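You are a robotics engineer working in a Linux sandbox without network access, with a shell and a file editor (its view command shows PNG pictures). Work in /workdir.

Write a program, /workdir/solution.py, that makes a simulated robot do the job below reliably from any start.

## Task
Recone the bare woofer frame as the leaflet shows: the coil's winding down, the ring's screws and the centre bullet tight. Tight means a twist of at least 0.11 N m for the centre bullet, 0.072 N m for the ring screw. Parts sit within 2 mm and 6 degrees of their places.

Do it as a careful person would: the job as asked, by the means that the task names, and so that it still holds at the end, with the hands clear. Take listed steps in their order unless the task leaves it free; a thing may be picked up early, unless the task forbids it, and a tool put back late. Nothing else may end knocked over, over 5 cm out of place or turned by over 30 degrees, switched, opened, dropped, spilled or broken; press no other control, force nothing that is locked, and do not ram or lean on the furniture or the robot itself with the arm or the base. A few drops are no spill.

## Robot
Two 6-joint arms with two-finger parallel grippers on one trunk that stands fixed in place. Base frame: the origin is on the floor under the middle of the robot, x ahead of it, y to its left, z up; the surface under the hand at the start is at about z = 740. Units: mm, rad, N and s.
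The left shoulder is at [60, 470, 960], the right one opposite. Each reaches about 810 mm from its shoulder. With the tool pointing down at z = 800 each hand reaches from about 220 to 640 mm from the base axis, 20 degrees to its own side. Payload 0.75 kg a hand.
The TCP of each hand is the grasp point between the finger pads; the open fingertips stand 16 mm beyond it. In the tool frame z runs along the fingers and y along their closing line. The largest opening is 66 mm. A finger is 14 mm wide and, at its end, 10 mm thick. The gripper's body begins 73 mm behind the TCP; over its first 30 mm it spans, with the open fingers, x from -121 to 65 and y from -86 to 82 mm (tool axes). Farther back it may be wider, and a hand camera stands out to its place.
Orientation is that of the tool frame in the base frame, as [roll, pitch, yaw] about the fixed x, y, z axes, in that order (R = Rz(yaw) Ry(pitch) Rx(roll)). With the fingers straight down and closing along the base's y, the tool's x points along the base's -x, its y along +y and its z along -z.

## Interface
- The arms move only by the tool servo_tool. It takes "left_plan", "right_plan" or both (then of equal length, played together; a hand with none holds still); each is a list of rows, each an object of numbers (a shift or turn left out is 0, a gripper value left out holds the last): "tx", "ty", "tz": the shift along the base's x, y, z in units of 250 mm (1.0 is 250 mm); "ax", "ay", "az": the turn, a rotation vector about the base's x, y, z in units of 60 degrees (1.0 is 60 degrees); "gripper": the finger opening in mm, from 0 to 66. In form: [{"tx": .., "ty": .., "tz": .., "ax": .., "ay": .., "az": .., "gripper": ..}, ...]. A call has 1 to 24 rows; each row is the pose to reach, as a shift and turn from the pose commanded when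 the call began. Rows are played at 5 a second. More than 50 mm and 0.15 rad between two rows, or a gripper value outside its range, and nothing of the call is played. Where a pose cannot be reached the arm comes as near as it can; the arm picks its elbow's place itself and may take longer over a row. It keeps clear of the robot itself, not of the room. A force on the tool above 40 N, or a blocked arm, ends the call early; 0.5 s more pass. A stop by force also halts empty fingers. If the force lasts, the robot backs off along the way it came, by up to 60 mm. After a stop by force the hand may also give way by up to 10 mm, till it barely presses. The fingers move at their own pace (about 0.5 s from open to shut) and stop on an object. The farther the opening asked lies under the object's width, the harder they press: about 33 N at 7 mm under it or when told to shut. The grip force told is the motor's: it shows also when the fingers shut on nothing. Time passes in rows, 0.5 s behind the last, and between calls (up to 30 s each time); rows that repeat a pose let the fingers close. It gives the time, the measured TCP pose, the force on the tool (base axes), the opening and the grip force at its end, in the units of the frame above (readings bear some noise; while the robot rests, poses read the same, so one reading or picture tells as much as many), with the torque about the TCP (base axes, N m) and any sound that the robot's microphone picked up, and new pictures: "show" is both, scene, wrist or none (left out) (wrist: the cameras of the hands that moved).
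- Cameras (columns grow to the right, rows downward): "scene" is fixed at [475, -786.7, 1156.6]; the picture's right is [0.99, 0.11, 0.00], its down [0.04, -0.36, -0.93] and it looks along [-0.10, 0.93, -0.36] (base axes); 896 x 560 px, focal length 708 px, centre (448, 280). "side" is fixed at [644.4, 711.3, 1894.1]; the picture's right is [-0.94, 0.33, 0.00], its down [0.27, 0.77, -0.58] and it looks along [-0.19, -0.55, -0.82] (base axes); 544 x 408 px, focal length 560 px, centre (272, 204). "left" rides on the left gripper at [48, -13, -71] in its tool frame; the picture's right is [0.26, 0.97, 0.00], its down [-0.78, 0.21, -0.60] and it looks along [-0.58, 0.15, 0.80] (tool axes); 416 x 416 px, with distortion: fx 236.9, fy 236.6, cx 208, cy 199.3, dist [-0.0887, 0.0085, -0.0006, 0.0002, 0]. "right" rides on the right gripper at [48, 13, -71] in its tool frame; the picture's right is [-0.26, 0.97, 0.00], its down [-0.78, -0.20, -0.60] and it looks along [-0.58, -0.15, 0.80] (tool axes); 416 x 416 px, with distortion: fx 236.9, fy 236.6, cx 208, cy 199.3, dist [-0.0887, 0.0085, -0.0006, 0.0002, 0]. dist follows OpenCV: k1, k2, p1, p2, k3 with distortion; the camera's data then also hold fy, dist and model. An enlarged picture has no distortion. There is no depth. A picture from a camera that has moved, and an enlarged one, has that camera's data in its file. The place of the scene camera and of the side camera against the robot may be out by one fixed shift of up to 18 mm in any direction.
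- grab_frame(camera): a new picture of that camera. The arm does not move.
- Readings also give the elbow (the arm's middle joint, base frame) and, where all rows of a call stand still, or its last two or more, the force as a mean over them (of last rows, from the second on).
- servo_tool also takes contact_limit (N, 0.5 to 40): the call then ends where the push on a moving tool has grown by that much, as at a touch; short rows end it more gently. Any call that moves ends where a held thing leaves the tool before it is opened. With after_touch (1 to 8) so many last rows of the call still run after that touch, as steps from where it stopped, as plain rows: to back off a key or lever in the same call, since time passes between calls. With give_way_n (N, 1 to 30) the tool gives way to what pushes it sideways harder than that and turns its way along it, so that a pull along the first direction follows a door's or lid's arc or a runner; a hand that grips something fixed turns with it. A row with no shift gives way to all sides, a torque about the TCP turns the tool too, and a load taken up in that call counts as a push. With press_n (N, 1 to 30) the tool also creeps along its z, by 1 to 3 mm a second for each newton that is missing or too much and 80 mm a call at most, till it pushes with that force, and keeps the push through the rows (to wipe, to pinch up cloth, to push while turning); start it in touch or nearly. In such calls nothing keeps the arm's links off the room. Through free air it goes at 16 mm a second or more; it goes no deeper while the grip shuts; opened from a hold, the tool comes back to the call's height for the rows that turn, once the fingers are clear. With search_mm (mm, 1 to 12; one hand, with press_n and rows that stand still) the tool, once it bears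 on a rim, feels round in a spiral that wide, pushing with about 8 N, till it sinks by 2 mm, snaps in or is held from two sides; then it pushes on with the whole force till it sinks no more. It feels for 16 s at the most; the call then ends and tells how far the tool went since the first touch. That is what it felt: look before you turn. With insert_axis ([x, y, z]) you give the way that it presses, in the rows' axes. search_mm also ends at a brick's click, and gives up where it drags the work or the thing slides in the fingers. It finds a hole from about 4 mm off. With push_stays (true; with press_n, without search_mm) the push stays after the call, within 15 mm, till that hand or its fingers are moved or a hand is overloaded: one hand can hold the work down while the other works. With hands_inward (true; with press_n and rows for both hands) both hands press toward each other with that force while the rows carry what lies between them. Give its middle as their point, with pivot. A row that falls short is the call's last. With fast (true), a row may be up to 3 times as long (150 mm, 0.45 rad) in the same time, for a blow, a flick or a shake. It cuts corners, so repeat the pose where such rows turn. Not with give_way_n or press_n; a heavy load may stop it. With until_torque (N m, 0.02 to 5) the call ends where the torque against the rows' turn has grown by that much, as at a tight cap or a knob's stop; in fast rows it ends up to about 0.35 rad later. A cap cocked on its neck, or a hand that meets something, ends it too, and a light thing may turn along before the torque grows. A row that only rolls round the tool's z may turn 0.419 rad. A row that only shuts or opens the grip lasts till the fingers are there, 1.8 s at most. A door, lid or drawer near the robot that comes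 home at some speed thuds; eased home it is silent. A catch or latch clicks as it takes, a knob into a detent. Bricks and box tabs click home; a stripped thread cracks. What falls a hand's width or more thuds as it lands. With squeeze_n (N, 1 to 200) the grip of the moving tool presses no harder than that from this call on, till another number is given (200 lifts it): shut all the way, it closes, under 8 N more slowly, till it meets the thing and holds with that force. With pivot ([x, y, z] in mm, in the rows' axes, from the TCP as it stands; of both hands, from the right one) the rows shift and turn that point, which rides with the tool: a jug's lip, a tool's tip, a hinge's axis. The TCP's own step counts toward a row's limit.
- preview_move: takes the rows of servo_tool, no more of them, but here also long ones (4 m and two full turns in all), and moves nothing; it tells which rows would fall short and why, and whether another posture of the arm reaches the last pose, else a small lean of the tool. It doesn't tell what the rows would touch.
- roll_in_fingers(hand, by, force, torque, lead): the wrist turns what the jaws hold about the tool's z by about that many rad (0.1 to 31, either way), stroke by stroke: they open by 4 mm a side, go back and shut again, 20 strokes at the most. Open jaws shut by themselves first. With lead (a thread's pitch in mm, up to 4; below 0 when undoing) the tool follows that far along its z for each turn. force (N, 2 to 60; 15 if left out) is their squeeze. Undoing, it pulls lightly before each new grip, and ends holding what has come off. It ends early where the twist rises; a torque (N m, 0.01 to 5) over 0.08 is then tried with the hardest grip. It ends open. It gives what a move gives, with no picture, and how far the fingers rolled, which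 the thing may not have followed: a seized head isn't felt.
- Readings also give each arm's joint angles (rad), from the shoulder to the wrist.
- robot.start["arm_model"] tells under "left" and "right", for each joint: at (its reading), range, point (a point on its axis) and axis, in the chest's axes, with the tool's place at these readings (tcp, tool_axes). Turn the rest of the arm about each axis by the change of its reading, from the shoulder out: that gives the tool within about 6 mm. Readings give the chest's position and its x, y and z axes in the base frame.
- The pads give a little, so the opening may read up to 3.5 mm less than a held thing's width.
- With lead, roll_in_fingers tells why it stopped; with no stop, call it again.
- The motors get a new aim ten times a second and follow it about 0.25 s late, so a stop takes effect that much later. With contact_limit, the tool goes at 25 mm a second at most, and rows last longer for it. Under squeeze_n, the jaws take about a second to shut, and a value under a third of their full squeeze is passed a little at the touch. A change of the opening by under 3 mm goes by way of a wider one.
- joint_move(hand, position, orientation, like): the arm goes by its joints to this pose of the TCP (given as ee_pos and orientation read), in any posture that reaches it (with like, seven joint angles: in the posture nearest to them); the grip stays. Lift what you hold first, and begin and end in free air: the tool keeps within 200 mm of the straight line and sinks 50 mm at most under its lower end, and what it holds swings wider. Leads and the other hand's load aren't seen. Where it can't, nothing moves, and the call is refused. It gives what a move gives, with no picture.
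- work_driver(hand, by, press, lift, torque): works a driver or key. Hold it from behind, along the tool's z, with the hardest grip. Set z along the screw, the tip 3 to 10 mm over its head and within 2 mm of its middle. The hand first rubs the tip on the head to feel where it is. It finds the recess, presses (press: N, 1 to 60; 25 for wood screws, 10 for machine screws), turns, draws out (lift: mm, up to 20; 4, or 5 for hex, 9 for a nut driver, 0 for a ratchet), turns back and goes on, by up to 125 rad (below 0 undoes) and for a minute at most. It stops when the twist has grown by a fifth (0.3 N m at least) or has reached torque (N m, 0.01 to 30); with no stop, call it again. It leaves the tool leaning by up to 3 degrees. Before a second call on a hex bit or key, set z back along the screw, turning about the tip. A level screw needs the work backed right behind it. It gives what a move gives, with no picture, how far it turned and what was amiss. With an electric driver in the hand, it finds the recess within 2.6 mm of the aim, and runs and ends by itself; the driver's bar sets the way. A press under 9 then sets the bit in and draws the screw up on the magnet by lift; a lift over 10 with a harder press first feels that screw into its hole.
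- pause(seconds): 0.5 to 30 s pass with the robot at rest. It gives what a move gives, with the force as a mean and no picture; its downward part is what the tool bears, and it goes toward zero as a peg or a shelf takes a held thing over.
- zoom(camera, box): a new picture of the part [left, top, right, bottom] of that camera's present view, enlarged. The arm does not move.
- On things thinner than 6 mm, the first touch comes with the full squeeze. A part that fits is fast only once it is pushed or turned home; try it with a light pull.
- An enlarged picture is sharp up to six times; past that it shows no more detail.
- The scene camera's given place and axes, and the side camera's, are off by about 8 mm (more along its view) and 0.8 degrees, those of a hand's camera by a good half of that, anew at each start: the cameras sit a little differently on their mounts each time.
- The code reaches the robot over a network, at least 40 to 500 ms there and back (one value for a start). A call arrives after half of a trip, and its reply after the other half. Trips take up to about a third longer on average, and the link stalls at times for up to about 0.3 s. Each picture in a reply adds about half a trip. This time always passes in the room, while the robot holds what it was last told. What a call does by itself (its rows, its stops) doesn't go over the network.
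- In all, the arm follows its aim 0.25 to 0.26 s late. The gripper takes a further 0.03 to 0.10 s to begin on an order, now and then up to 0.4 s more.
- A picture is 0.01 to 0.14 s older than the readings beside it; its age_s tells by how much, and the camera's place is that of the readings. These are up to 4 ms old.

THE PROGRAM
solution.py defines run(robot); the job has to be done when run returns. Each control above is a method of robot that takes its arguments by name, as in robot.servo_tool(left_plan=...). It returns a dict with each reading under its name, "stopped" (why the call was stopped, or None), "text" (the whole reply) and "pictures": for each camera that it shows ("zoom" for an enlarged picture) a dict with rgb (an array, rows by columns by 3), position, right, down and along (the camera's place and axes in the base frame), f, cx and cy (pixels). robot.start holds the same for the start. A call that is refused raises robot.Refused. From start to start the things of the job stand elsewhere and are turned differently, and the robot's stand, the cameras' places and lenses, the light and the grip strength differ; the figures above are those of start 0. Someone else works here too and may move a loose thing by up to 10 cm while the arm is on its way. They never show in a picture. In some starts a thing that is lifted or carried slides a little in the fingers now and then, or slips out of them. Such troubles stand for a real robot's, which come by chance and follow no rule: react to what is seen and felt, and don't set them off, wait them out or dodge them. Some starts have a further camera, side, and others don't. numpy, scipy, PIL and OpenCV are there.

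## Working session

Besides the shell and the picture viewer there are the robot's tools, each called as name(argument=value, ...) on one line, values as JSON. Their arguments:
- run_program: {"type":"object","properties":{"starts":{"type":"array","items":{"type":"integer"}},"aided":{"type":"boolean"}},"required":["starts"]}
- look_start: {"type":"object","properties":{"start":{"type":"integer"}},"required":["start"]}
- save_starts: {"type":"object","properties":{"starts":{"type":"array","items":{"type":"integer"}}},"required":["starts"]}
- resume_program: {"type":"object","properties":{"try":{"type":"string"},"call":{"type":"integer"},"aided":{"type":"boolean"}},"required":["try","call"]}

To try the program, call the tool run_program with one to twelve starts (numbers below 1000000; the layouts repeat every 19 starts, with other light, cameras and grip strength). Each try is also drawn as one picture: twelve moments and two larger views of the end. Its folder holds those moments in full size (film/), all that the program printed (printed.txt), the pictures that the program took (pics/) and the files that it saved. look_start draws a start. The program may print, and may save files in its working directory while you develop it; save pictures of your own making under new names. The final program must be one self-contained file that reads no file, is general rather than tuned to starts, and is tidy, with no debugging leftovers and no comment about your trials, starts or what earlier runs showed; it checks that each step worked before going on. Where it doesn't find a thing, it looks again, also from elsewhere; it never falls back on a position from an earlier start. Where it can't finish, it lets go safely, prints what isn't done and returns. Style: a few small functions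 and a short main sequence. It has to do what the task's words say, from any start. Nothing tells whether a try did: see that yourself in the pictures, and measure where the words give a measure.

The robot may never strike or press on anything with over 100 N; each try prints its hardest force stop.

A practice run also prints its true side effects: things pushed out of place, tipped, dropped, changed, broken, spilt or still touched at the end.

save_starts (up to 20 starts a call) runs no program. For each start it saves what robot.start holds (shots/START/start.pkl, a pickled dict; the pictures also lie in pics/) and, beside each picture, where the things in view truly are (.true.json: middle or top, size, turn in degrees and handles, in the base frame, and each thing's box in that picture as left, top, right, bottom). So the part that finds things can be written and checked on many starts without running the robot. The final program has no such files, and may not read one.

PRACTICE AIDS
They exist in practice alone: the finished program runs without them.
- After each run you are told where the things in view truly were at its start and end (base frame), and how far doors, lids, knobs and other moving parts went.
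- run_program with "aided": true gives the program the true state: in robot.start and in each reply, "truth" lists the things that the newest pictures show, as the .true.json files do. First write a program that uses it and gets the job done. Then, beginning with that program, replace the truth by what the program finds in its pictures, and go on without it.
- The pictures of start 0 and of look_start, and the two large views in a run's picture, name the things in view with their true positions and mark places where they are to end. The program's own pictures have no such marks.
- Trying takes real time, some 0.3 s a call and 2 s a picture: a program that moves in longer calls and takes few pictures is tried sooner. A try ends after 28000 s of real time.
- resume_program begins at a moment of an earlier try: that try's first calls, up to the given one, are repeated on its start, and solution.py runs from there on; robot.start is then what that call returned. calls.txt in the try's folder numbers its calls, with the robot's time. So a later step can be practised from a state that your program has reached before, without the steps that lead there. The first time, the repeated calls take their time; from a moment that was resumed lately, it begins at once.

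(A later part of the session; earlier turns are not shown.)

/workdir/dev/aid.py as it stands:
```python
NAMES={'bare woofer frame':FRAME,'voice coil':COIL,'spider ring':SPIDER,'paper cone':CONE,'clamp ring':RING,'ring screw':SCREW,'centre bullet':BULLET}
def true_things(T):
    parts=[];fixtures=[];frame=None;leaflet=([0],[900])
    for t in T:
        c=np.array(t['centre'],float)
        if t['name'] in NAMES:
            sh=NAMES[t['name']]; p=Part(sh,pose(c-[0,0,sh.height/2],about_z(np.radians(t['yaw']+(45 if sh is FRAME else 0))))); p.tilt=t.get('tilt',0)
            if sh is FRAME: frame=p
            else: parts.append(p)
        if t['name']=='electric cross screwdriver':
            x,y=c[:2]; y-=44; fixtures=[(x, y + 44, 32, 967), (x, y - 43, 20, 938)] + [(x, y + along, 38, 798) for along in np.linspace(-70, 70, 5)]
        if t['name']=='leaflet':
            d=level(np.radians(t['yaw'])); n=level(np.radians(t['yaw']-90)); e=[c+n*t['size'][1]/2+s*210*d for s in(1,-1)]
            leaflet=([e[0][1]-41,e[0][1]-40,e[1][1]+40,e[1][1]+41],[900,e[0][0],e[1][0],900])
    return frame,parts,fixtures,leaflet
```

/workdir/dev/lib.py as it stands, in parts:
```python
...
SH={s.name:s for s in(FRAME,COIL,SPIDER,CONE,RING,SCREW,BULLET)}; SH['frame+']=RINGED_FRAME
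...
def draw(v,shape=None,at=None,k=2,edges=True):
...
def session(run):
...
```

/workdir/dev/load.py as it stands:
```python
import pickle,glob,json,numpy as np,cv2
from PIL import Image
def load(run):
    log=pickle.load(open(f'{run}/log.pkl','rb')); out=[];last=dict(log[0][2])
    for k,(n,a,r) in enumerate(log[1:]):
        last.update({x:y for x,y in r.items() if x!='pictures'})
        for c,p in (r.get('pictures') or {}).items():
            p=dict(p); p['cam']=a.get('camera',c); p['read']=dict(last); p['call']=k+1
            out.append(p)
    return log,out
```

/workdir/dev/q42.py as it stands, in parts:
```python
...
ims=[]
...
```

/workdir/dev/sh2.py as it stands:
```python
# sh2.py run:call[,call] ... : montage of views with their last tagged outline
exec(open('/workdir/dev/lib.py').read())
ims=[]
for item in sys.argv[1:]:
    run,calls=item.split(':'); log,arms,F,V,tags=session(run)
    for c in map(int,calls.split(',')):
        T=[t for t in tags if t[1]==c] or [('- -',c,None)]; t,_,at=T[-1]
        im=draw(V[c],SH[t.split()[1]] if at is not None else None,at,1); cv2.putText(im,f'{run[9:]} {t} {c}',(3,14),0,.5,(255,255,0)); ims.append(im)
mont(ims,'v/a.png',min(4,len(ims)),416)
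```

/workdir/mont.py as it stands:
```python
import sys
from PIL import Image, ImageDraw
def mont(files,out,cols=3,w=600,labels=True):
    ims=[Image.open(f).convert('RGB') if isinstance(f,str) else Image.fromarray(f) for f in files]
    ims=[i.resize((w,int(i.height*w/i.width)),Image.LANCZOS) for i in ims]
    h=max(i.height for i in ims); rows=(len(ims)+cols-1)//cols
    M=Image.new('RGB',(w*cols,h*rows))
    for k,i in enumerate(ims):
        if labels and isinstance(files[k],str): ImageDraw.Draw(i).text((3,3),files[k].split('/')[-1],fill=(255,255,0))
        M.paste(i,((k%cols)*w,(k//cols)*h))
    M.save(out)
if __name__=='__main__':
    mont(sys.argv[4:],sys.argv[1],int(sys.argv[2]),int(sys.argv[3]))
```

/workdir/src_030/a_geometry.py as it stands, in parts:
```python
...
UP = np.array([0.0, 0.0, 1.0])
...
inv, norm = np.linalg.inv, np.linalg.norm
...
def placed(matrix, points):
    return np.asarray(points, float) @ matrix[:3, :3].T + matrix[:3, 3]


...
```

```bash
cd /workdir; cond() { awk '/> plan.*/{next} {print}' runs/030_start$1/out.txt | grep -v "      c \|  fit recognise\|roll \|   ST\|      h \|    grip\|fit watch_woofer" | cut -c1-200; }; cond 41 | awk '/< plan.*screw/{f=1} f' | head -120
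```

```text
< plan left screw [333.5 119.5 749. ] t0 tilt 0 span 450 place 2
> pick 290 t 497.0 w 742 cpu 63 left screw [333.5 119.5 749. ] t0
  fit pick screw [295] [0.85 1.17 0.  ] [ 0.   0.  -0.1] 0.79 at [334.4 120.7 749. ] true [329.0, 124.0, 749.0] y-111 t0
  fit pick screw [297] [0. 0. 0.] [0. 0. 0.] 0.0 at [334.4 120.7 749. ] true [294.0, 164.0, 743.0] y-131 t80
< TROUBLE pick the screw is no longer under the hand
> gather 301 t 527.8 w 769 cpu 63 screw
> examine 318 t 564.0 w 805 cpu 65 screw [ 436. -298.  740.]
< examine screw [ 437.4 -301.4  743.6] t81
< plan left screw [506.  79. 749.] t0 tilt 16 span 547 place 1
> pick 335 t 601.8 w 854 cpu 78 left screw [506.  79. 749.] t0
  fit pick screw [342] [0. 0. 0.] [0. 0. 0.] 0.0 at [506.  79. 749.] true [502.0, 87.0, 749.0] y119 t0
< TROUBLE pick the screw is not as it was
> gather 346 t 640.1 w 893 cpu 78 screw
> examine 365 t 679.3 w 948 cpu 81 screw [508.  80. 740.]
< examine screw [506.8  81.6 748.9] t1
< plan left screw [567.5 128.5 749. ] t0 tilt 16 span 560 place 1
> pick 381 t 717.0 w 1006 cpu 92 left screw [567.5 128.5 749. ] t0
  fit pick screw [384] [0.28 3.75 0.  ] [ 0.   0.  -0.5] 0.93 at [567.8 132.3 749. ] true [563.0, 138.0, 749.0] y44 t0
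  fit pick screw [386] [ 0.52 -0.15  0.  ] [0.  0.  0.2] 0.94 at [568.3 132.1 749. ] true [563.0, 138.0, 749.0] y44 t0
  fit gauge_grip screw [397] [ 0.71 -0.41  0.23] [-1.2  0.4 -0.3] 0.96 at [571.9 130.4 780.6] true [567.0, 136.0, 781.0] y43 t2
> insert 398 t 749.8 w 1049 cpu 93 left
  fit gauge_grip screw [402] [-0.05 -0.19  0.01] [-1.4 -1.6 -0.1] 0.88 at [442.5  15.2 849.6] true [439.0, 20.0, 849.0] y56 t3
  fit gauge_grip screw [404] [-0.48  0.51 -0.17] [-0.6 -1.6  0.1] 0.76 at [439.9  15.  838.8] true [437.0, 19.0, 836.0] y56 t4
> lower 408 t 761.9 w 1073 cpu 93 left
< lower 10.9
  fit gauge_grip screw [415] [-0.33 -0.08 -0.05] [ 0.5  1.8 -0.1] 0.81 at [442.4  15.2 852.7] true [439.0, 19.0, 850.0] y56 t7
  fit gauge_grip screw [417] [0.13 0.14 0.01] [-0.1 -0.9  0.1] 0.8 at [445.4  14.5 840.5] true [443.0, 18.0, 838.0] y56 t5
> lower 422 t 776.6 w 1105 cpu 94 left
< lower 2.21
> sighted 431 t 789.2 w 1144 cpu 95 left screw
  fit sighted screw [433, 434] [-0.69  0.89 -0.63] [ 1.6 -0.5 -0. ] 0.77 at [442.6  14.4 812.4] true [438.0, 19.0, 813.0] y55 t0
< sighted screw [442.6  14.4 812.4] t2
< plan left screw [506.8  81.6 748.9] t1 tilt 8 span 571 place 1
> pick 435 t 789.2 w 1157 cpu 101 left screw [506.8  81.6 748.9] t1
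  fit pick screw [438] [0.06 0.42 0.  ] [0.  0.  0.4] 0.84 at [506.9  82.  748.9] true [502.0, 87.0, 749.0] y119 t0
  fit pick screw [440] [ 0.2  -0.05  0.  ] [ 0. -0. -0.] 0.94 at [507.1  82.  748.9] true [502.0, 87.0, 749.0] y119 t0
  fit gauge_grip screw [449] [0. 0. 0.] [0. 0. 0.] 0.0 at [509.3  80.5 777.8] true [505.0, 86.0, 778.0] y119 t2
> insert 450 t 815.7 w 1186 cpu 101 left
  fit gauge_grip screw [455] [ 0.64  0.55 -0.06] [ 2.1 -0.   0.1] 0.76 at [347.9   4.7 846.9] true [343.0, 8.0, 847.0] y70 t2
  fit gauge_grip screw [457] [-0.1   0.82 -0.15] [ 1.9 -0.4  0.1] 0.72 at [345.7   3.8 835. ] true [341.0, 7.0, 835.0] y70 t3
> lower 470 t 840.0 w 1227 cpu 103 left
< lower -0.15
> sighted 480 t 854.0 w 1256 cpu 103 left screw
  fit sighted screw [482, 483] [-0.21 -0.47 -0.42] [-1.6 -0.6  0. ] 0.72 at [346.8   3.2 812.6] true [343.0, 7.0, 813.0] y70 t0
< sighted screw [346.8   3.2 812.6] t2
< plan right screw [ 431. -308.  749.] t0 tilt 8 span 386 place 0
> pick 484 t 854.0 w 1269 cpu 108 right screw [ 431. -308.  749.] t0
  fit pick screw [489] [1.81 5.39 0.  ] [0.  0.  0.5] 0.55 at [ 432.8 -302.6  749. ] true [438.0, -296.0, 743.0] y174 t80
  fit pick screw [491] [-1.16 -0.72  0.  ] [0. 0. 0.] 0.49 at [ 431.7 -303.3  749. ] true [438.0, -296.0, 743.0] y174 t80
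< TROUBLE pick the fingers missed the screw
> gather 502 t 891.4 w 1306 cpu 109 screw
> examine 518 t 923.8 w 1345 cpu 112 screw [296. 163. 740.]
< examine screw [299.8 159.5 743.1] t79
< plan right screw [ 437.4 -301.4  743.6] t81 tilt 30 span 449 place 1
> pick 535 t 964.2 w 1386 cpu 119 right screw [ 437.4 -301.4  743.6] t81
  fit pick screw [542] [-0.54  1.74  0.  ] [-0.  -0.   1.6] 0.65 at [ 436.7 -299.7  743.6] true [438.0, -296.0, 743.0] y174 t80
  fit pick screw [544] [ 0.17 -0.24  0.  ] [ 0.  -0.   0.3] 0.64 at [ 436.8 -300.   743.6] true [438.0, -296.0, 743.0] y174 t80
  fit gauge_grip screw [555] [0. 0. 0.] [0. 0. 0.] 0.0 at [ 437.8 -298.5  773.7] true [439.0, -295.0, 774.0] y-180 t79
> insert 556 t 1003.9 w 1422 cpu 120 right
  fit gauge_grip screw [561] [0. 0. 0.] [0. 0. 0.] 0.0 at [355.7 -92.3 854.2] true [353.0, -88.0, 852.0] y-51 t3
  fit gauge_grip screw [563] [ 1.19  1.06 -0.35] [-2.6  0.1 -0.6] 0.78 at [359.1 -90.9 840.2] true [355.0, -88.0, 839.0] y-51 t2
> lower 571 t 1026.2 w 1513 cpu 121 right
< lower 9.6
  fit gauge_grip screw [577] [-0.   -1.18  0.59] [ 0.5 -0.1  0.1] 0.76 at [357.2 -93.8 847.1] true [353.0, -91.0, 844.0] y-50 t3
  fit gauge_grip screw [579] [ 0.41  0.68 -0.26] [-3.  -1.3  0.1] 0.65 at [359.  -92.  837.4] true [355.0, -89.0, 835.0] y-50 t3
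> lower 588 t 1044.3 w 1553 cpu 122 right
< lower 0.95
> sighted 598 t 1057.5 w 1581 cpu 122 right screw
  fit find/s frame [600] [-0.11  0.36  0.  ] [0.  0.  0.2] 0.55 at [401.  -37.8 779. ]
  fit sighted screw [601, 602] [-0.73  0.99 -0.16] [1.1 1.5 0. ] 0.82 at [357.3 -88.9 812.8] true [355.0, -85.0, 813.0] y-52 t0
< sighted screw [357.3 -88.9 812.8] t2
< TROUBLE plan no arm can take the screw to its place
> gather 603 t 1057.5 w 1598 cpu 133 screw
> examine 619 t 1100.2 w 1632 cpu 135 screw [635. 134. 740.]
< examine None
> examine 637 t 1144.2 w 1673 cpu 140 screw [292. 164. 740.]
< examine screw [299.8 160.1 742.4] t75
< TROUBLE plan no arm can take the screw to its place
> gather 652 t 1180.3 w 1719 cpu 156 screw
> examine 670 t 1230.8 w 1762 cpu 158 screw [560. 400. 740.]
< examine None
> examine 686 t 1267.5 w 1798 cpu 163 screw [296. 164. 740.]
< examine screw [299.8 160.2 742.8] t75
< TROUBLE plan no arm can take the screw to its place
> gather 702 t 1308.5 w 1847 cpu 181 screw
> examine 721 t 1362.0 w 1889 cpu 183 screw [551. 396. 740.]
< examine None
> examine 737 t 1395.7 w 1921 cpu 188 screw [296. 163. 740.]
< examine screw [299.9 159.4 743.1] t79
< TROUBLE plan no arm can take the screw to its place
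> gather 752 t 1430.4 w 1964 cpu 204 screw
> examine 772 t 1484.8 w 2013 cpu 206 screw [556. 400. 740.]
< examine None
> examine 788 t 1521.8 w 2048 cpu 212 screw [296. 163. 740.]
< examine screw [300.2 159.9 743.4] t80
< TROUBLE plan no arm can take the screw to its place
> gather 801 t 1552.1 w 2089 cpu 229 screw
> examine 820 t 1604.8 w 2135 cpu 231 screw [562. 398. 740.]
< examine None
> examine 835 t 1637.7 w 2165 cpu 236 screw [296. 164. 740.]
< examine screw [299.9 160.4 742.6] t73
< TROUBLE plan no arm can take the screw to its place
END t 1697.9 w 2227
```

```bash
cd /workdir && cond() { awk '/> plan.*/{next} {print}' runs/030_start$1/out.txt | grep -v "      c \|  fit recognise\|roll \|   ST\|      h \|    grip\|fit watch_woofer" | cut -c1-170; }; for s in 39 43 48 49 51 52 54; do echo "=== $s"; cond $s | grep -B4 "TROUBLE pick" ; done
```

```text
=== 39
< sighted ring [353.8  81.2 810. ] t0
< plan left screw [533.  497.5 749. ] t0 tilt 0 span 478 place 1
> pick 302 t 454.7 w 704 cpu 65 left screw [533.  497.5 749. ] t0
  fit pick screw [307] [0. 0. 0.] [0. 0. 0.] 0.0 at [533.  497.5 749. ] true [560.0, 216.0, 749.0] y-150 t0
< TROUBLE pick the screw is not as it was
=== 43
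< plan right screw [252.5 -56.  749. ] t0 tilt 16 span 482 place 1
> pick 401 t 582.2 w 945 cpu 89 right screw [252.5 -56.  749. ] t0
  fit pick screw [405] [0.91 0.15 0.  ] [ 0.  0. -0.] 0.82 at [253.4 -55.8 749. ] true [323.0, 11.0, 813.0] y95 t0
  fit pick screw [407] [ 0.26 -0.11  0.  ] [0.  0.  0.1] 0.88 at [253.7 -56.  749. ] true [323.0, 11.0, 813.0] y95 t0
< TROUBLE pick the fingers missed the screw
--
< plan left screw [251.  55. 749.] t0 tilt 8 span 469 place 0
> pick 509 t 768.5 w 1245 cpu 137 left screw [251.  55. 749.] t0
  fit pick screw [514] [5.8  5.65 0.  ] [0.  0.  0.5] 0.63 at [256.8  60.7 749. ] true [322.0, 11.0, 813.0] y98 t0
  fit pick screw [516] [-3.55  2.2   0.  ] [0.  0.  0.2] 0.81 at [253.2  62.9 749. ] true [322.0, 11.0, 813.0] y98 t0
< TROUBLE pick the fingers missed the screw
=== 48
< plan left screw [410.1  64.4 822.7] t2 tilt 0 span 545 place 1
> pick 557 t 916.2 w 1384 cpu 116 left screw [410.1  64.4 822.7] t2
  fit pick screw [559] [-1.09 -3.89  0.  ] [0.  0.  0.2] 0.55 at [409.   60.5 822.7] true [423.0, 72.0, 816.0] y39 t73
  fit pick screw [561] [ 2.19 -3.98  0.  ] [ 0.  -0.  -0.2] 0.59 at [411.2  56.5 822.7] true [423.0, 72.0, 816.0] y39 t73
< TROUBLE pick the fingers missed the screw
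--
< plan left screw [409.5  55.3 824. ] t1 tilt 0 span 551 place 1
> pick 1019 t 1669.9 w 2320 cpu 191 left screw [409.5  55.3 824. ] t1
  fit pick screw [1023] [ 3.65 -2.66  0.  ] [-0.   0.   0.7] 0.61 at [413.2  52.6 824. ] true [421.0, 72.0, 816.0] y-49 t79
  fit pick screw [1025] [-0.58 -2.8   0.  ] [-0. -0. -0.] 0.57 at [412.6  49.8 824. ] true [421.0, 72.0, 816.0] y-49 t79
< TROUBLE pick the fingers missed the screw
--
< examine screw [518.6  41.2 744.4] t80
< plan left screw [518.6  41.2 744.4] t80 tilt 60 span 556 place 0
> pick 1954 t 3194.7 w 4245 cpu 350 left screw [518.6  41.2 744.4] t80
  fit pick screw [1958] [0. 0. 0.] [0. 0. 0.] 0.0 at [518.6  41.2 744.4] true [521.0, 40.0, 743.0] y34 t80
< TROUBLE pick the screw is not as it was
=== 49
< plan right ring [ 318.9 -138.8  744. ] t0 tilt 0 span 409 place 0
> pick 291 t 514.9 w 762 cpu 60 right ring [ 318.9 -138.8  744. ] t0
  fit pick ring [297] [0.36 0.77 0.  ] [0.  0.  0.1] 0.74 at [ 319.3 -138.   744. ] true [320.0, -139.0, 744.0] y-78 t0
  fit pick ring [299] [0. 0. 0.] [0. 0. 0.] 0.0 at [ 319.3 -138.   744. ] true [370.0, -161.0, 744.0] y-79 t0
< TROUBLE pick the ring is no longer under the hand
--
> pick 396 t 716.4 w 1049 cpu 80 left ring [344.9  60.1 816.6] t0
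  fit pick ring [399] [-0.02  0.26  0.  ] [ 0.  0. -0.] 0.7 at [344.9  60.4 816.6] true [346.0, 60.0, 816.0] y45 t0
  fit pick ring [401] [0.18 0.05 0.  ] [ 0.  0. -0.] 0.69 at [345.   60.4 816.6] true [346.0, 60.0, 816.0] y45 t0
    !! 409 ['stopped in row 6 (left hand): the held thing left the tool; the commanded pose is now the measured one']
< TROUBLE pick the ring slipped out of the fingers
--
< lower -3.68
< plan left screw [486.3 193.4 749. ] t0 tilt 0 span 512 place 2
> pick 899 t 1475.9 w 2224 cpu 140 left screw [486.3 193.4 749. ] t0
  fit pick screw [901] [0. 0. 0.] [0. 0. 0.] 0.0 at [486.3 193.4 749. ] true [476.0, 197.0, 743.0] y63 t80
< TROUBLE pick the screw is not as it was
--
  fit pick screw [1754] [ 0.33 -0.12  0.  ] [0. 0. 0.] 0.9 at [444.5  66.7 749. ] true [446.0, 66.0, 749.0] y107 t0
    !! 1757 ['stopped in row 2 (left hand): the force on the tool passed its limit at 40 N (the readings are from after the stop); the commanded pose is now the mea']
    !! 1761 ['stopped in row 2 (left hand): the force on the tool passed its limit at 40 N (the readings are from after the stop); the commanded pose is now the mea']
    !! 1765 ['stopped in row 2 (left hand): the force on the tool passed its limit at 40 N (the readings are from after the stop); the commanded pose is now the mea']
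< TROUBLE pick the fingers missed the screw
=== 51
< sighted screw [442.3  21.1 812.7] t1
< plan left screw [699.5 131.5 749. ] t0 tilt 50 span 569 place 0
> pick 650 t 935.0 w 1576 cpu 114 left screw [699.5 131.5 749. ] t0
  fit pick screw [653] [0. 0. 0.] [0. 0. 0.] 0.0 at [699.5 131.5 749. ] true [438.0, 24.0, 813.0] y-66 t0
< TROUBLE pick the screw is not as it was
--
< sighted screw [430.5  38.1 808. ] t2
< plan left bullet [626.  22. 777.] t0 tilt 50 span 562 place 0
> pick 1153 t 1754.0 w 3392 cpu 143 left bullet [626.  22. 777.] t0
  fit pick bullet [1157] [0. 0. 0.] [0. 0. 0.] 0.0 at [626.  22. 777.] true [620.0, 26.0, 777.0] y-109 t0
< TROUBLE pick the bullet is not as it was
=== 52
< plan right screw [ 315.5 -192.5  749. ] t0 tilt 0 span 382 place 2
> pick 423 t 640.9 w 1001 cpu 83 right screw [ 315.5 -192.5  749. ] t0
  fit pick screw [425] [-0.15 -0.75  0.  ] [0.  0.  0.4] 0.65 at [ 315.4 -193.2  749. ] true [312.0, -188.0, 743.0] y-109 t80
  fit pick screw [427] [-0.19 -0.18  0.  ] [ 0.  0. -0.] 0.49 at [ 315.2 -193.4  749. ] true [312.0, -188.0, 743.0] y-109 t80
< TROUBLE pick the fingers missed the screw
=== 54
< sighted screw [348.4  57.9 812.5] t1
< plan right screw [ 606.5 -519.5  749. ] t0 tilt 24 span 465 place 0
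> pick 465 t 692.9 w 1136 cpu 94 right screw [ 606.5 -519.5  749. ] t0
  fit pick screw [470] [0. 0. 0.] [0. 0. 0.] 0.0 at [ 606.5 -519.5  749. ] true [475.0, -120.0, 749.0] y-15 t0
< TROUBLE pick the screw is not as it was
```

```bash
cd /workdir && for s in 38 39 41 42 43 44 48 49 51 52 54 55; do echo -n "$s: "; awk '/^< plan/{printf " | %s", $4} /^< lower/{printf " %s", $3} /TROUBLE/{printf " T(%s)", $3}' runs/030_start$s/out.txt; echo; done
```

```text
38:  | coil 14.3 13.21 12.77 13.78 12.74 14.04 14.31 14.49 0.42 | spider 0.81 | cone 1.08 | ring 1.9 | screw -0.39 | screw -1.06 | screw -1.16 | screw -0.51 T(tighten) T(tighten) T(tighten) T(tighten) | bullet T(set_down) 5.57 | bullet T(pick) | bullet T(set_down) T(set_down) T(gather) T(plan)
39:  | coil 0.94 | spider 1.2 | cone 1.12 | ring 4.71 | screw T(pick) | screw -0.9 | screw -0.24 | screw -0.85 | screw -1.05 T(tighten) | bullet 0.36
41:  | coil -0.11 | spider 0.57 | cone -0.31 | ring 3.2 | screw T(pick) | screw T(pick) | screw 10.9 2.21 | screw -0.15 | screw T(pick) | screw 9.6 0.95 T(plan) T(plan) T(plan) T(plan) T(plan) T(plan)
42:  | coil 13.26 13.42 13.21 0.41 | spider 16.31 0.75 | cone 1.08 | ring 2.34 | screw -0.34 | screw -0.55 | screw -0.75 | screw -0.9 | bullet 0.92
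43:  | coil 0.63 | spider 0.45 | cone 1.02 | ring 4.08 | screw -0.5 | screw 0.29 | screw T(pick) | screw -0.91 | screw T(pick) | screw -0.75 | bullet 0.49
44:  | coil -0.09 | spider 0.25 | cone 0.63 | cone 0.56 | ring 1.59 | screw -0.7 | screw -0.29 | screw 0.41 | screw -0.9 T(tighten) T(tighten) | bullet 1.12
48:  | coil 13.72 14.52 0.52 | spider 16.26 0.57 | cone 7.25 2.87 0.41 | ring 2.5 | screw -0.55 | screw T(pick) | screw -0.59 | screw -4.02 -3.85 -3.13 -3.34 -3.44 -3.49 -3.0 -3.51 -3.52 T(insert) | screw T(pick) | screw -0.37 | screw -0.67 | screw -3.83 -3.83 -4.01 -3.75 -3.26 -3.79 -3.14 -3.83 -3.93 T(insert) | screw -3.01 -3.1 -2.91 -2.95 -2.69 -3.08 -2.72 -3.03 -3.09 T(insert) T(plan) | screw T(pick) T(plan) | screw
49:  | coil 13.31 14.27 0.28 | spider 0.91 | cone 1.28 | ring T(pick) | ring 4.44 | ring T(pick) | ring 5.1 5.67 4.79 | ring 4.72 | ring 4.91 | screw 8.77 8.74 -2.92 -3.1 -2.75 -2.53 -2.82 -2.83 -2.57 T(insert) -3.68 | screw T(pick) | screw -0.07 | screw 11.15 12.03 3.91 3.68 1.3 | screw 0.21 | screw -3.83 -3.37 -3.46 -3.16 -3.37 -3.09 -3.19 -3.26 -3.23 T(insert) | screw T(pick)
51:  | coil 14.52 14.27 0.44 | spider 0.67 | cone 1.3 | ring 3.75 | ring 4.35 | ring 4.32 | ring 1.97 | screw -0.5 | screw -0.6 | screw -0.4 | screw T(pick) | screw -0.44 T(tighten) | bullet T(pick) | bullet 8.97 23.4 22.46 6.34 22.18 2.22
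52:  | coil 13.19 13.24 12.76 0.1 | spider 0.82 | cone 0.28 | ring 3.64 | screw -0.24 | screw T(pick) | screw -0.13 | screw -0.36 | screw -3.81 | screw 2.02 T(tighten) T(tighten) | bullet 22.11 22.78 1.07
54:  | coil 0.33 | spider 0.11 | cone 0.49 | ring 2.56 | screw 8.5 -0.63 | screw -0.68 | screw -0.54 | screw T(pick) | screw -0.05 T(tighten) T(tighten) T(tighten) T(tighten) T(tighten)
55:  | coil 12.04 13.3 -0.58 | spider 0.29 | cone 2.13 | ring 3.35 | screw -0.69 | screw -1.12 | screw 0.43 | screw -0.24 T(tighten) T(tighten) | bullet 0.78
```

```bash
cd /workdir && python3 dev/sh2.py 030_start43:405,407,514 030_start39:307 030_start51:653,1157 030_start54:470 030_start52:425 030_start41:489,342 030_start48:559,1958
```

```text
(no output)
```

View /workdir/v/a.png

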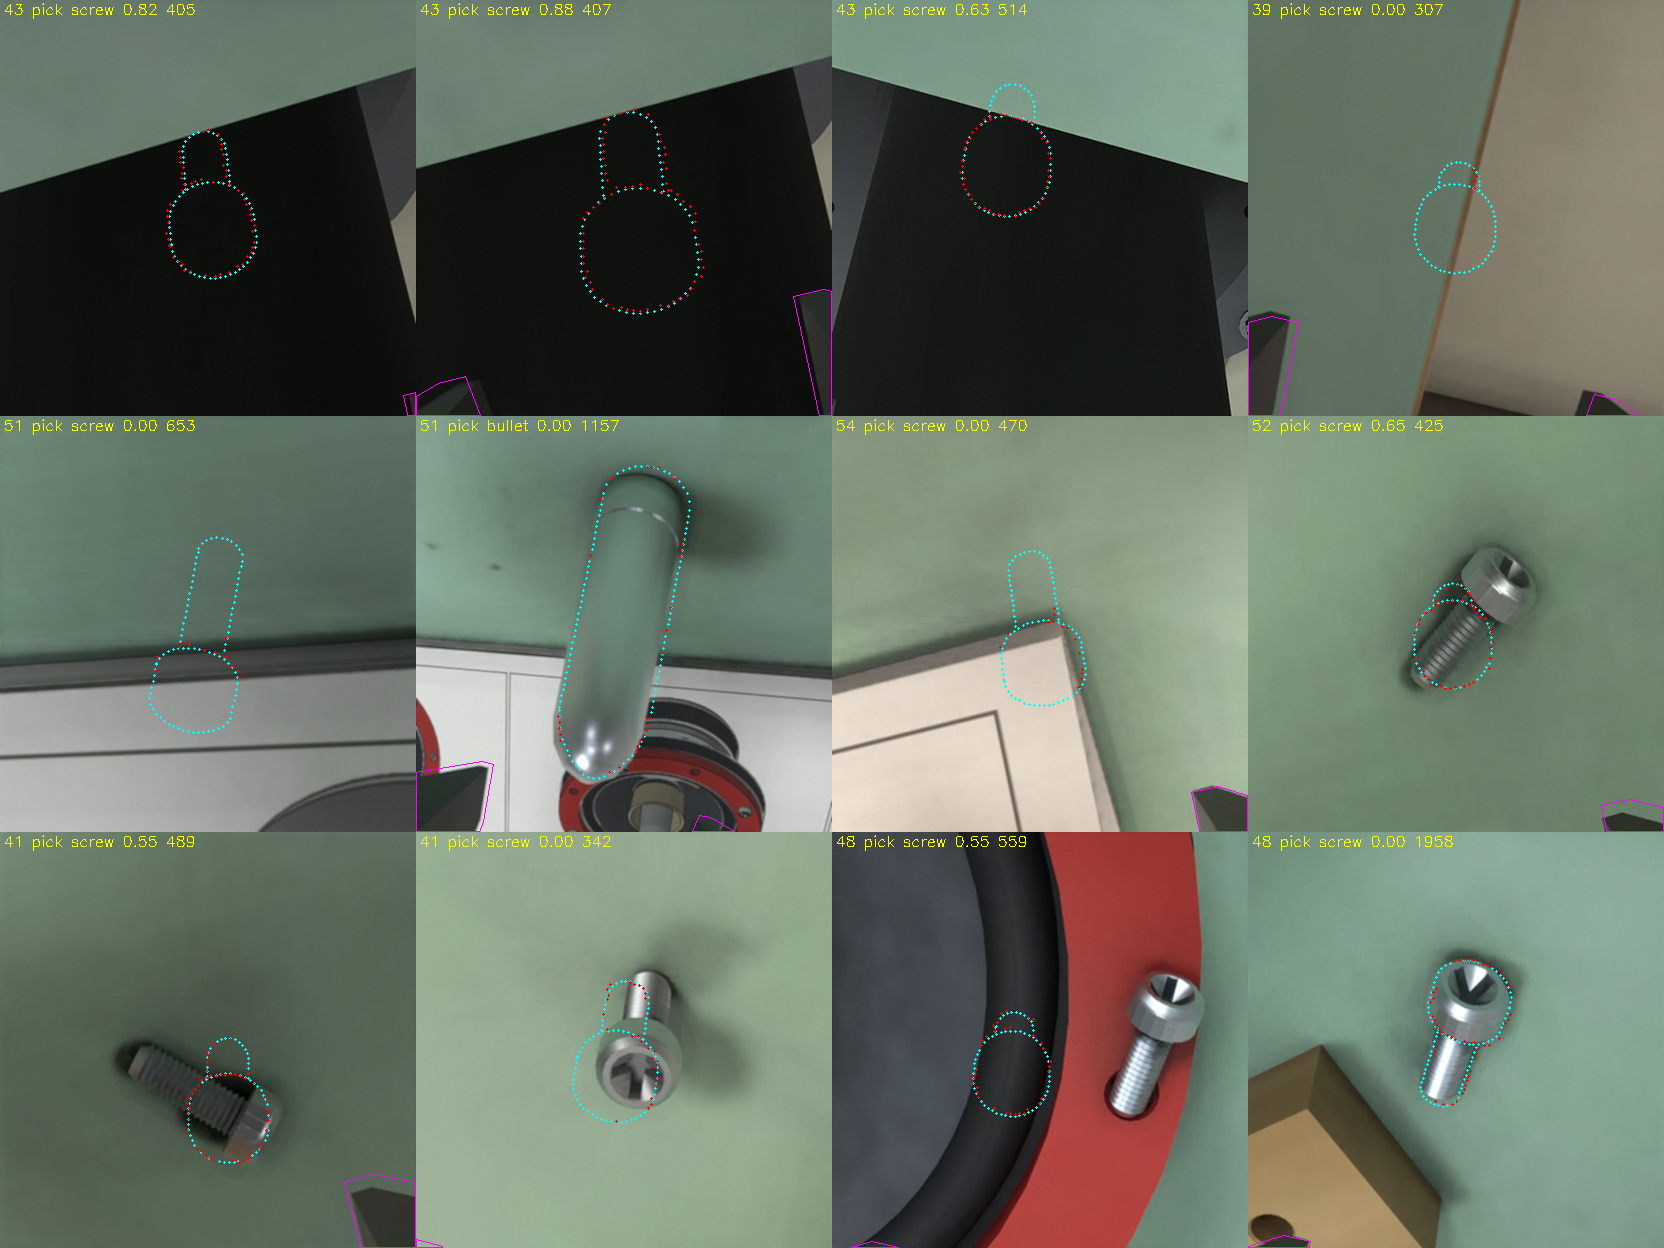

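```bash
cd /workdir && cat > dev/mkset.py <<'EOF'
# dataset of steel views: (kind, shape, run, calls, pose, share, truth)
exec(open('/workdir/dev/lib.py').read())
import re
S=[]
for d in sorted(glob.glob('/workdir/runs/030_start*')):
    run=d.split('/')[-1]; log,arms,F,V,tags=session(run); seen=set()
    for t,c,at in tags:
        who,name,q=t.split(); q=float(q)
        if name not in('screw','bullet') or who.startswith('recognise'): continue
        T=[x for x in log[c][2].get('truth',[]) if NAMES.get(x['name']) is SH[name]]; m=placed(at,SH[name].height/2*UP)
        x=min(T,key=lambda x:norm(x['centre']-m)) if T else None
        S.append(dict(who=who,name=name,run=run,call=c,at=at,q=q,true=x,d=(np.array(x['centre'])-m) if x else None))
pickle.dump(S,open('/workdir/dev/steel.pkl','wb'))
import collections
C=collections.Counter((s['who'],s['name'],'ok' if s['q']>.7 else 'mid' if s['q'] else 'zero') for s in S)
for k in sorted(C): print(k,C[k])
EOF
python3 dev/mkset.py; cat dev/q39.py | head -40
```

```text
('gauge_grip', 'bullet', 'mid') 30
('gauge_grip', 'bullet', 'ok') 25
('gauge_grip', 'bullet', 'zero') 2
('gauge_grip', 'screw', 'mid') 56
('gauge_grip', 'screw', 'ok') 106
('gauge_grip', 'screw', 'zero') 86
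('pick', 'bullet', 'mid') 8
('pick', 'bullet', 'ok') 10
('pick', 'bullet', 'zero') 1
('pick', 'screw', 'mid') 19
('pick', 'screw', 'ok') 100
('pick', 'screw', 'zero') 7
('sighted', 'bullet', 'mid') 2
('sighted', 'bullet', 'ok') 26
('sighted', 'screw', 'mid') 46
('sighted', 'screw', 'ok') 110
('sighted', 'screw', 'zero') 2
# recognise on the recorded close views
exec(open('/workdir/dev/lib.py').read())
import time
ims=[]; _s=settle; SS=[]
def settle(p,v,l=0): q=_s(p,v,l); SS.append(round(q,2)); return q
for run in sys.argv[2:]:
    log,arms,F,V,tags=session(run); off=F[:3,3]-truth(log,'woofer')[0]['centre']; off[2]=0
    for t,calls,(c0,tr) in [t for t in tags if t[0].startswith('close') and t[0].split()[1] in sys.argv[1].split(',')]:
        sh=SH[t.split()[1]]; views=[V[c] for c in calls[:3]]; t0=time.time(); SS.clear(); spot=np.r_[c0[:2],BENCH]+off
        p=recognise(sh,[at for z in {0,sh.stands} for at in sh.resting(spot+z*UP,24)],views)
        print(run,calls[0],sh.name,tr['centre'],tr['tilt'],'->',SS,*([(p.middle()-off-tr['centre']).round(1),round(np.degrees(np.arccos(p.at[2,2])))] if p else ['NONE']),round(time.time()-t0,1))
        if p: ims+=[draw(V[c],sh,p.at,1,False) for c in (calls[0],calls[3])]
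mont(ims,'v/a.png',8,210)
```

```bash
cd /workdir && cat > dev/q50.py <<'EOF'
exec(open('/workdir/dev/lib.py').read())
S=pickle.load(open('/workdir/dev/steel.pkl','rb')); SS={}; ims=[]
sel=[s for s in S if eval(sys.argv[1])]; print(len(sel))
rng=np.random.default_rng(0); sel=[sel[i] for i in sorted(rng.permutation(len(sel))[:int(sys.argv[2])])]
for s in sel:
    if s['run'] not in SS: SS[s['run']]=session(s['run'])
    V=SS[s['run']][3]; im=draw(V[s['call']],SH[s['name']],s['at'],1,False); cv2.putText(im,f"{s['run'][9:]} {s['call']} {s['q']} t{s['true'] and s['true']['tilt']}",(3,22),0,.8,(255,255,0),2); ims.append(im)
mont(ims,'v/a.png',6,277)
EOF
python3 dev/q50.py "s['who']=='gauge_grip' and s['name']=='screw' and s['q']<.66" 30
```

```text
115
```

View /workdir/v/a.png

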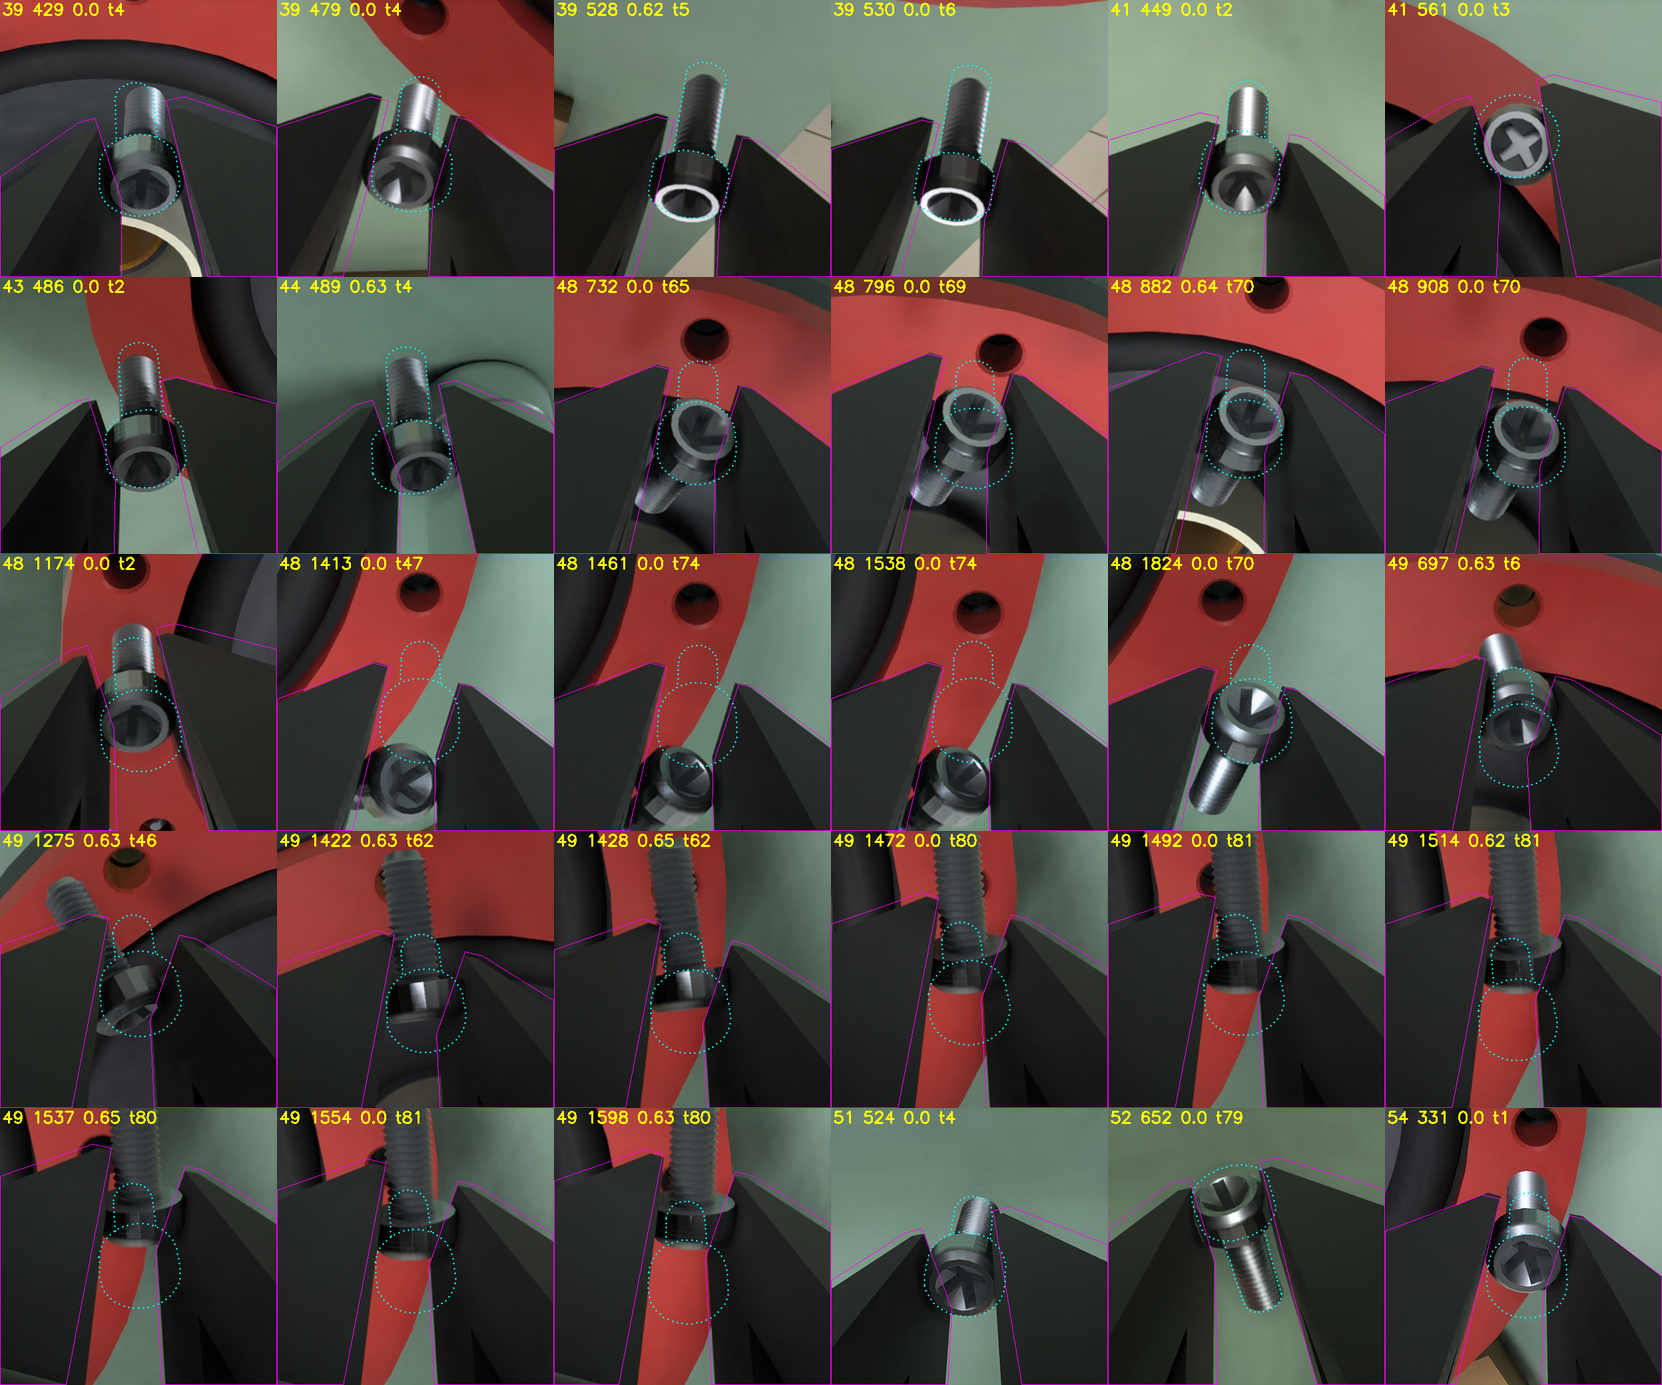

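```bash
cd /workdir && python3 dev/q50.py "s['who']=='pick' and s['name']=='screw' and s['q']>.7 and s['true'] and norm(s['d'])<9" 12 && python3 - <<'EOF'
import re
s=open('/workdir/dev/q50.py').read().replace("mont(ims,'v/a.png',6,277)","n=int(sys.argv[3]) if len(sys.argv)>3 else 6; mont(ims,'v/a.png',n,1662//n)")
open('/workdir/dev/q50.py','w').write(s)
EOF
python3 dev/q50.py "s['who']=='pick' and s['name']=='screw' and s['q']>.7 and s['true'] and norm(s['d'])<9" 12 4; python3 -c "
import pickle
print([t for t in pickle.load(open('/workdir/dev/layouts.pkl','rb'))[0] if 'ring screw' in t['name'] or 'bullet' in t['name']][:2])"
```

```text
94
94
[{'name': 'centre bullet', 'centre': [605.0, -184.0, 777.0], 'size': [23.0, 23.0, 74.0], 'yaw': -32.0, 'tilt': 0, 'foot_top_z': [740.0, 814.0], 'box': [160, 168, 172, 192]}, {'name': 'ring screw', 'centre': [470.0, -179.0, 749.0], 'size': [9.0, 9.0, 18.0], 'yaw': -28.0, 'tilt': 0, 'foot_top_z': [740.0, 758.0]}]
```

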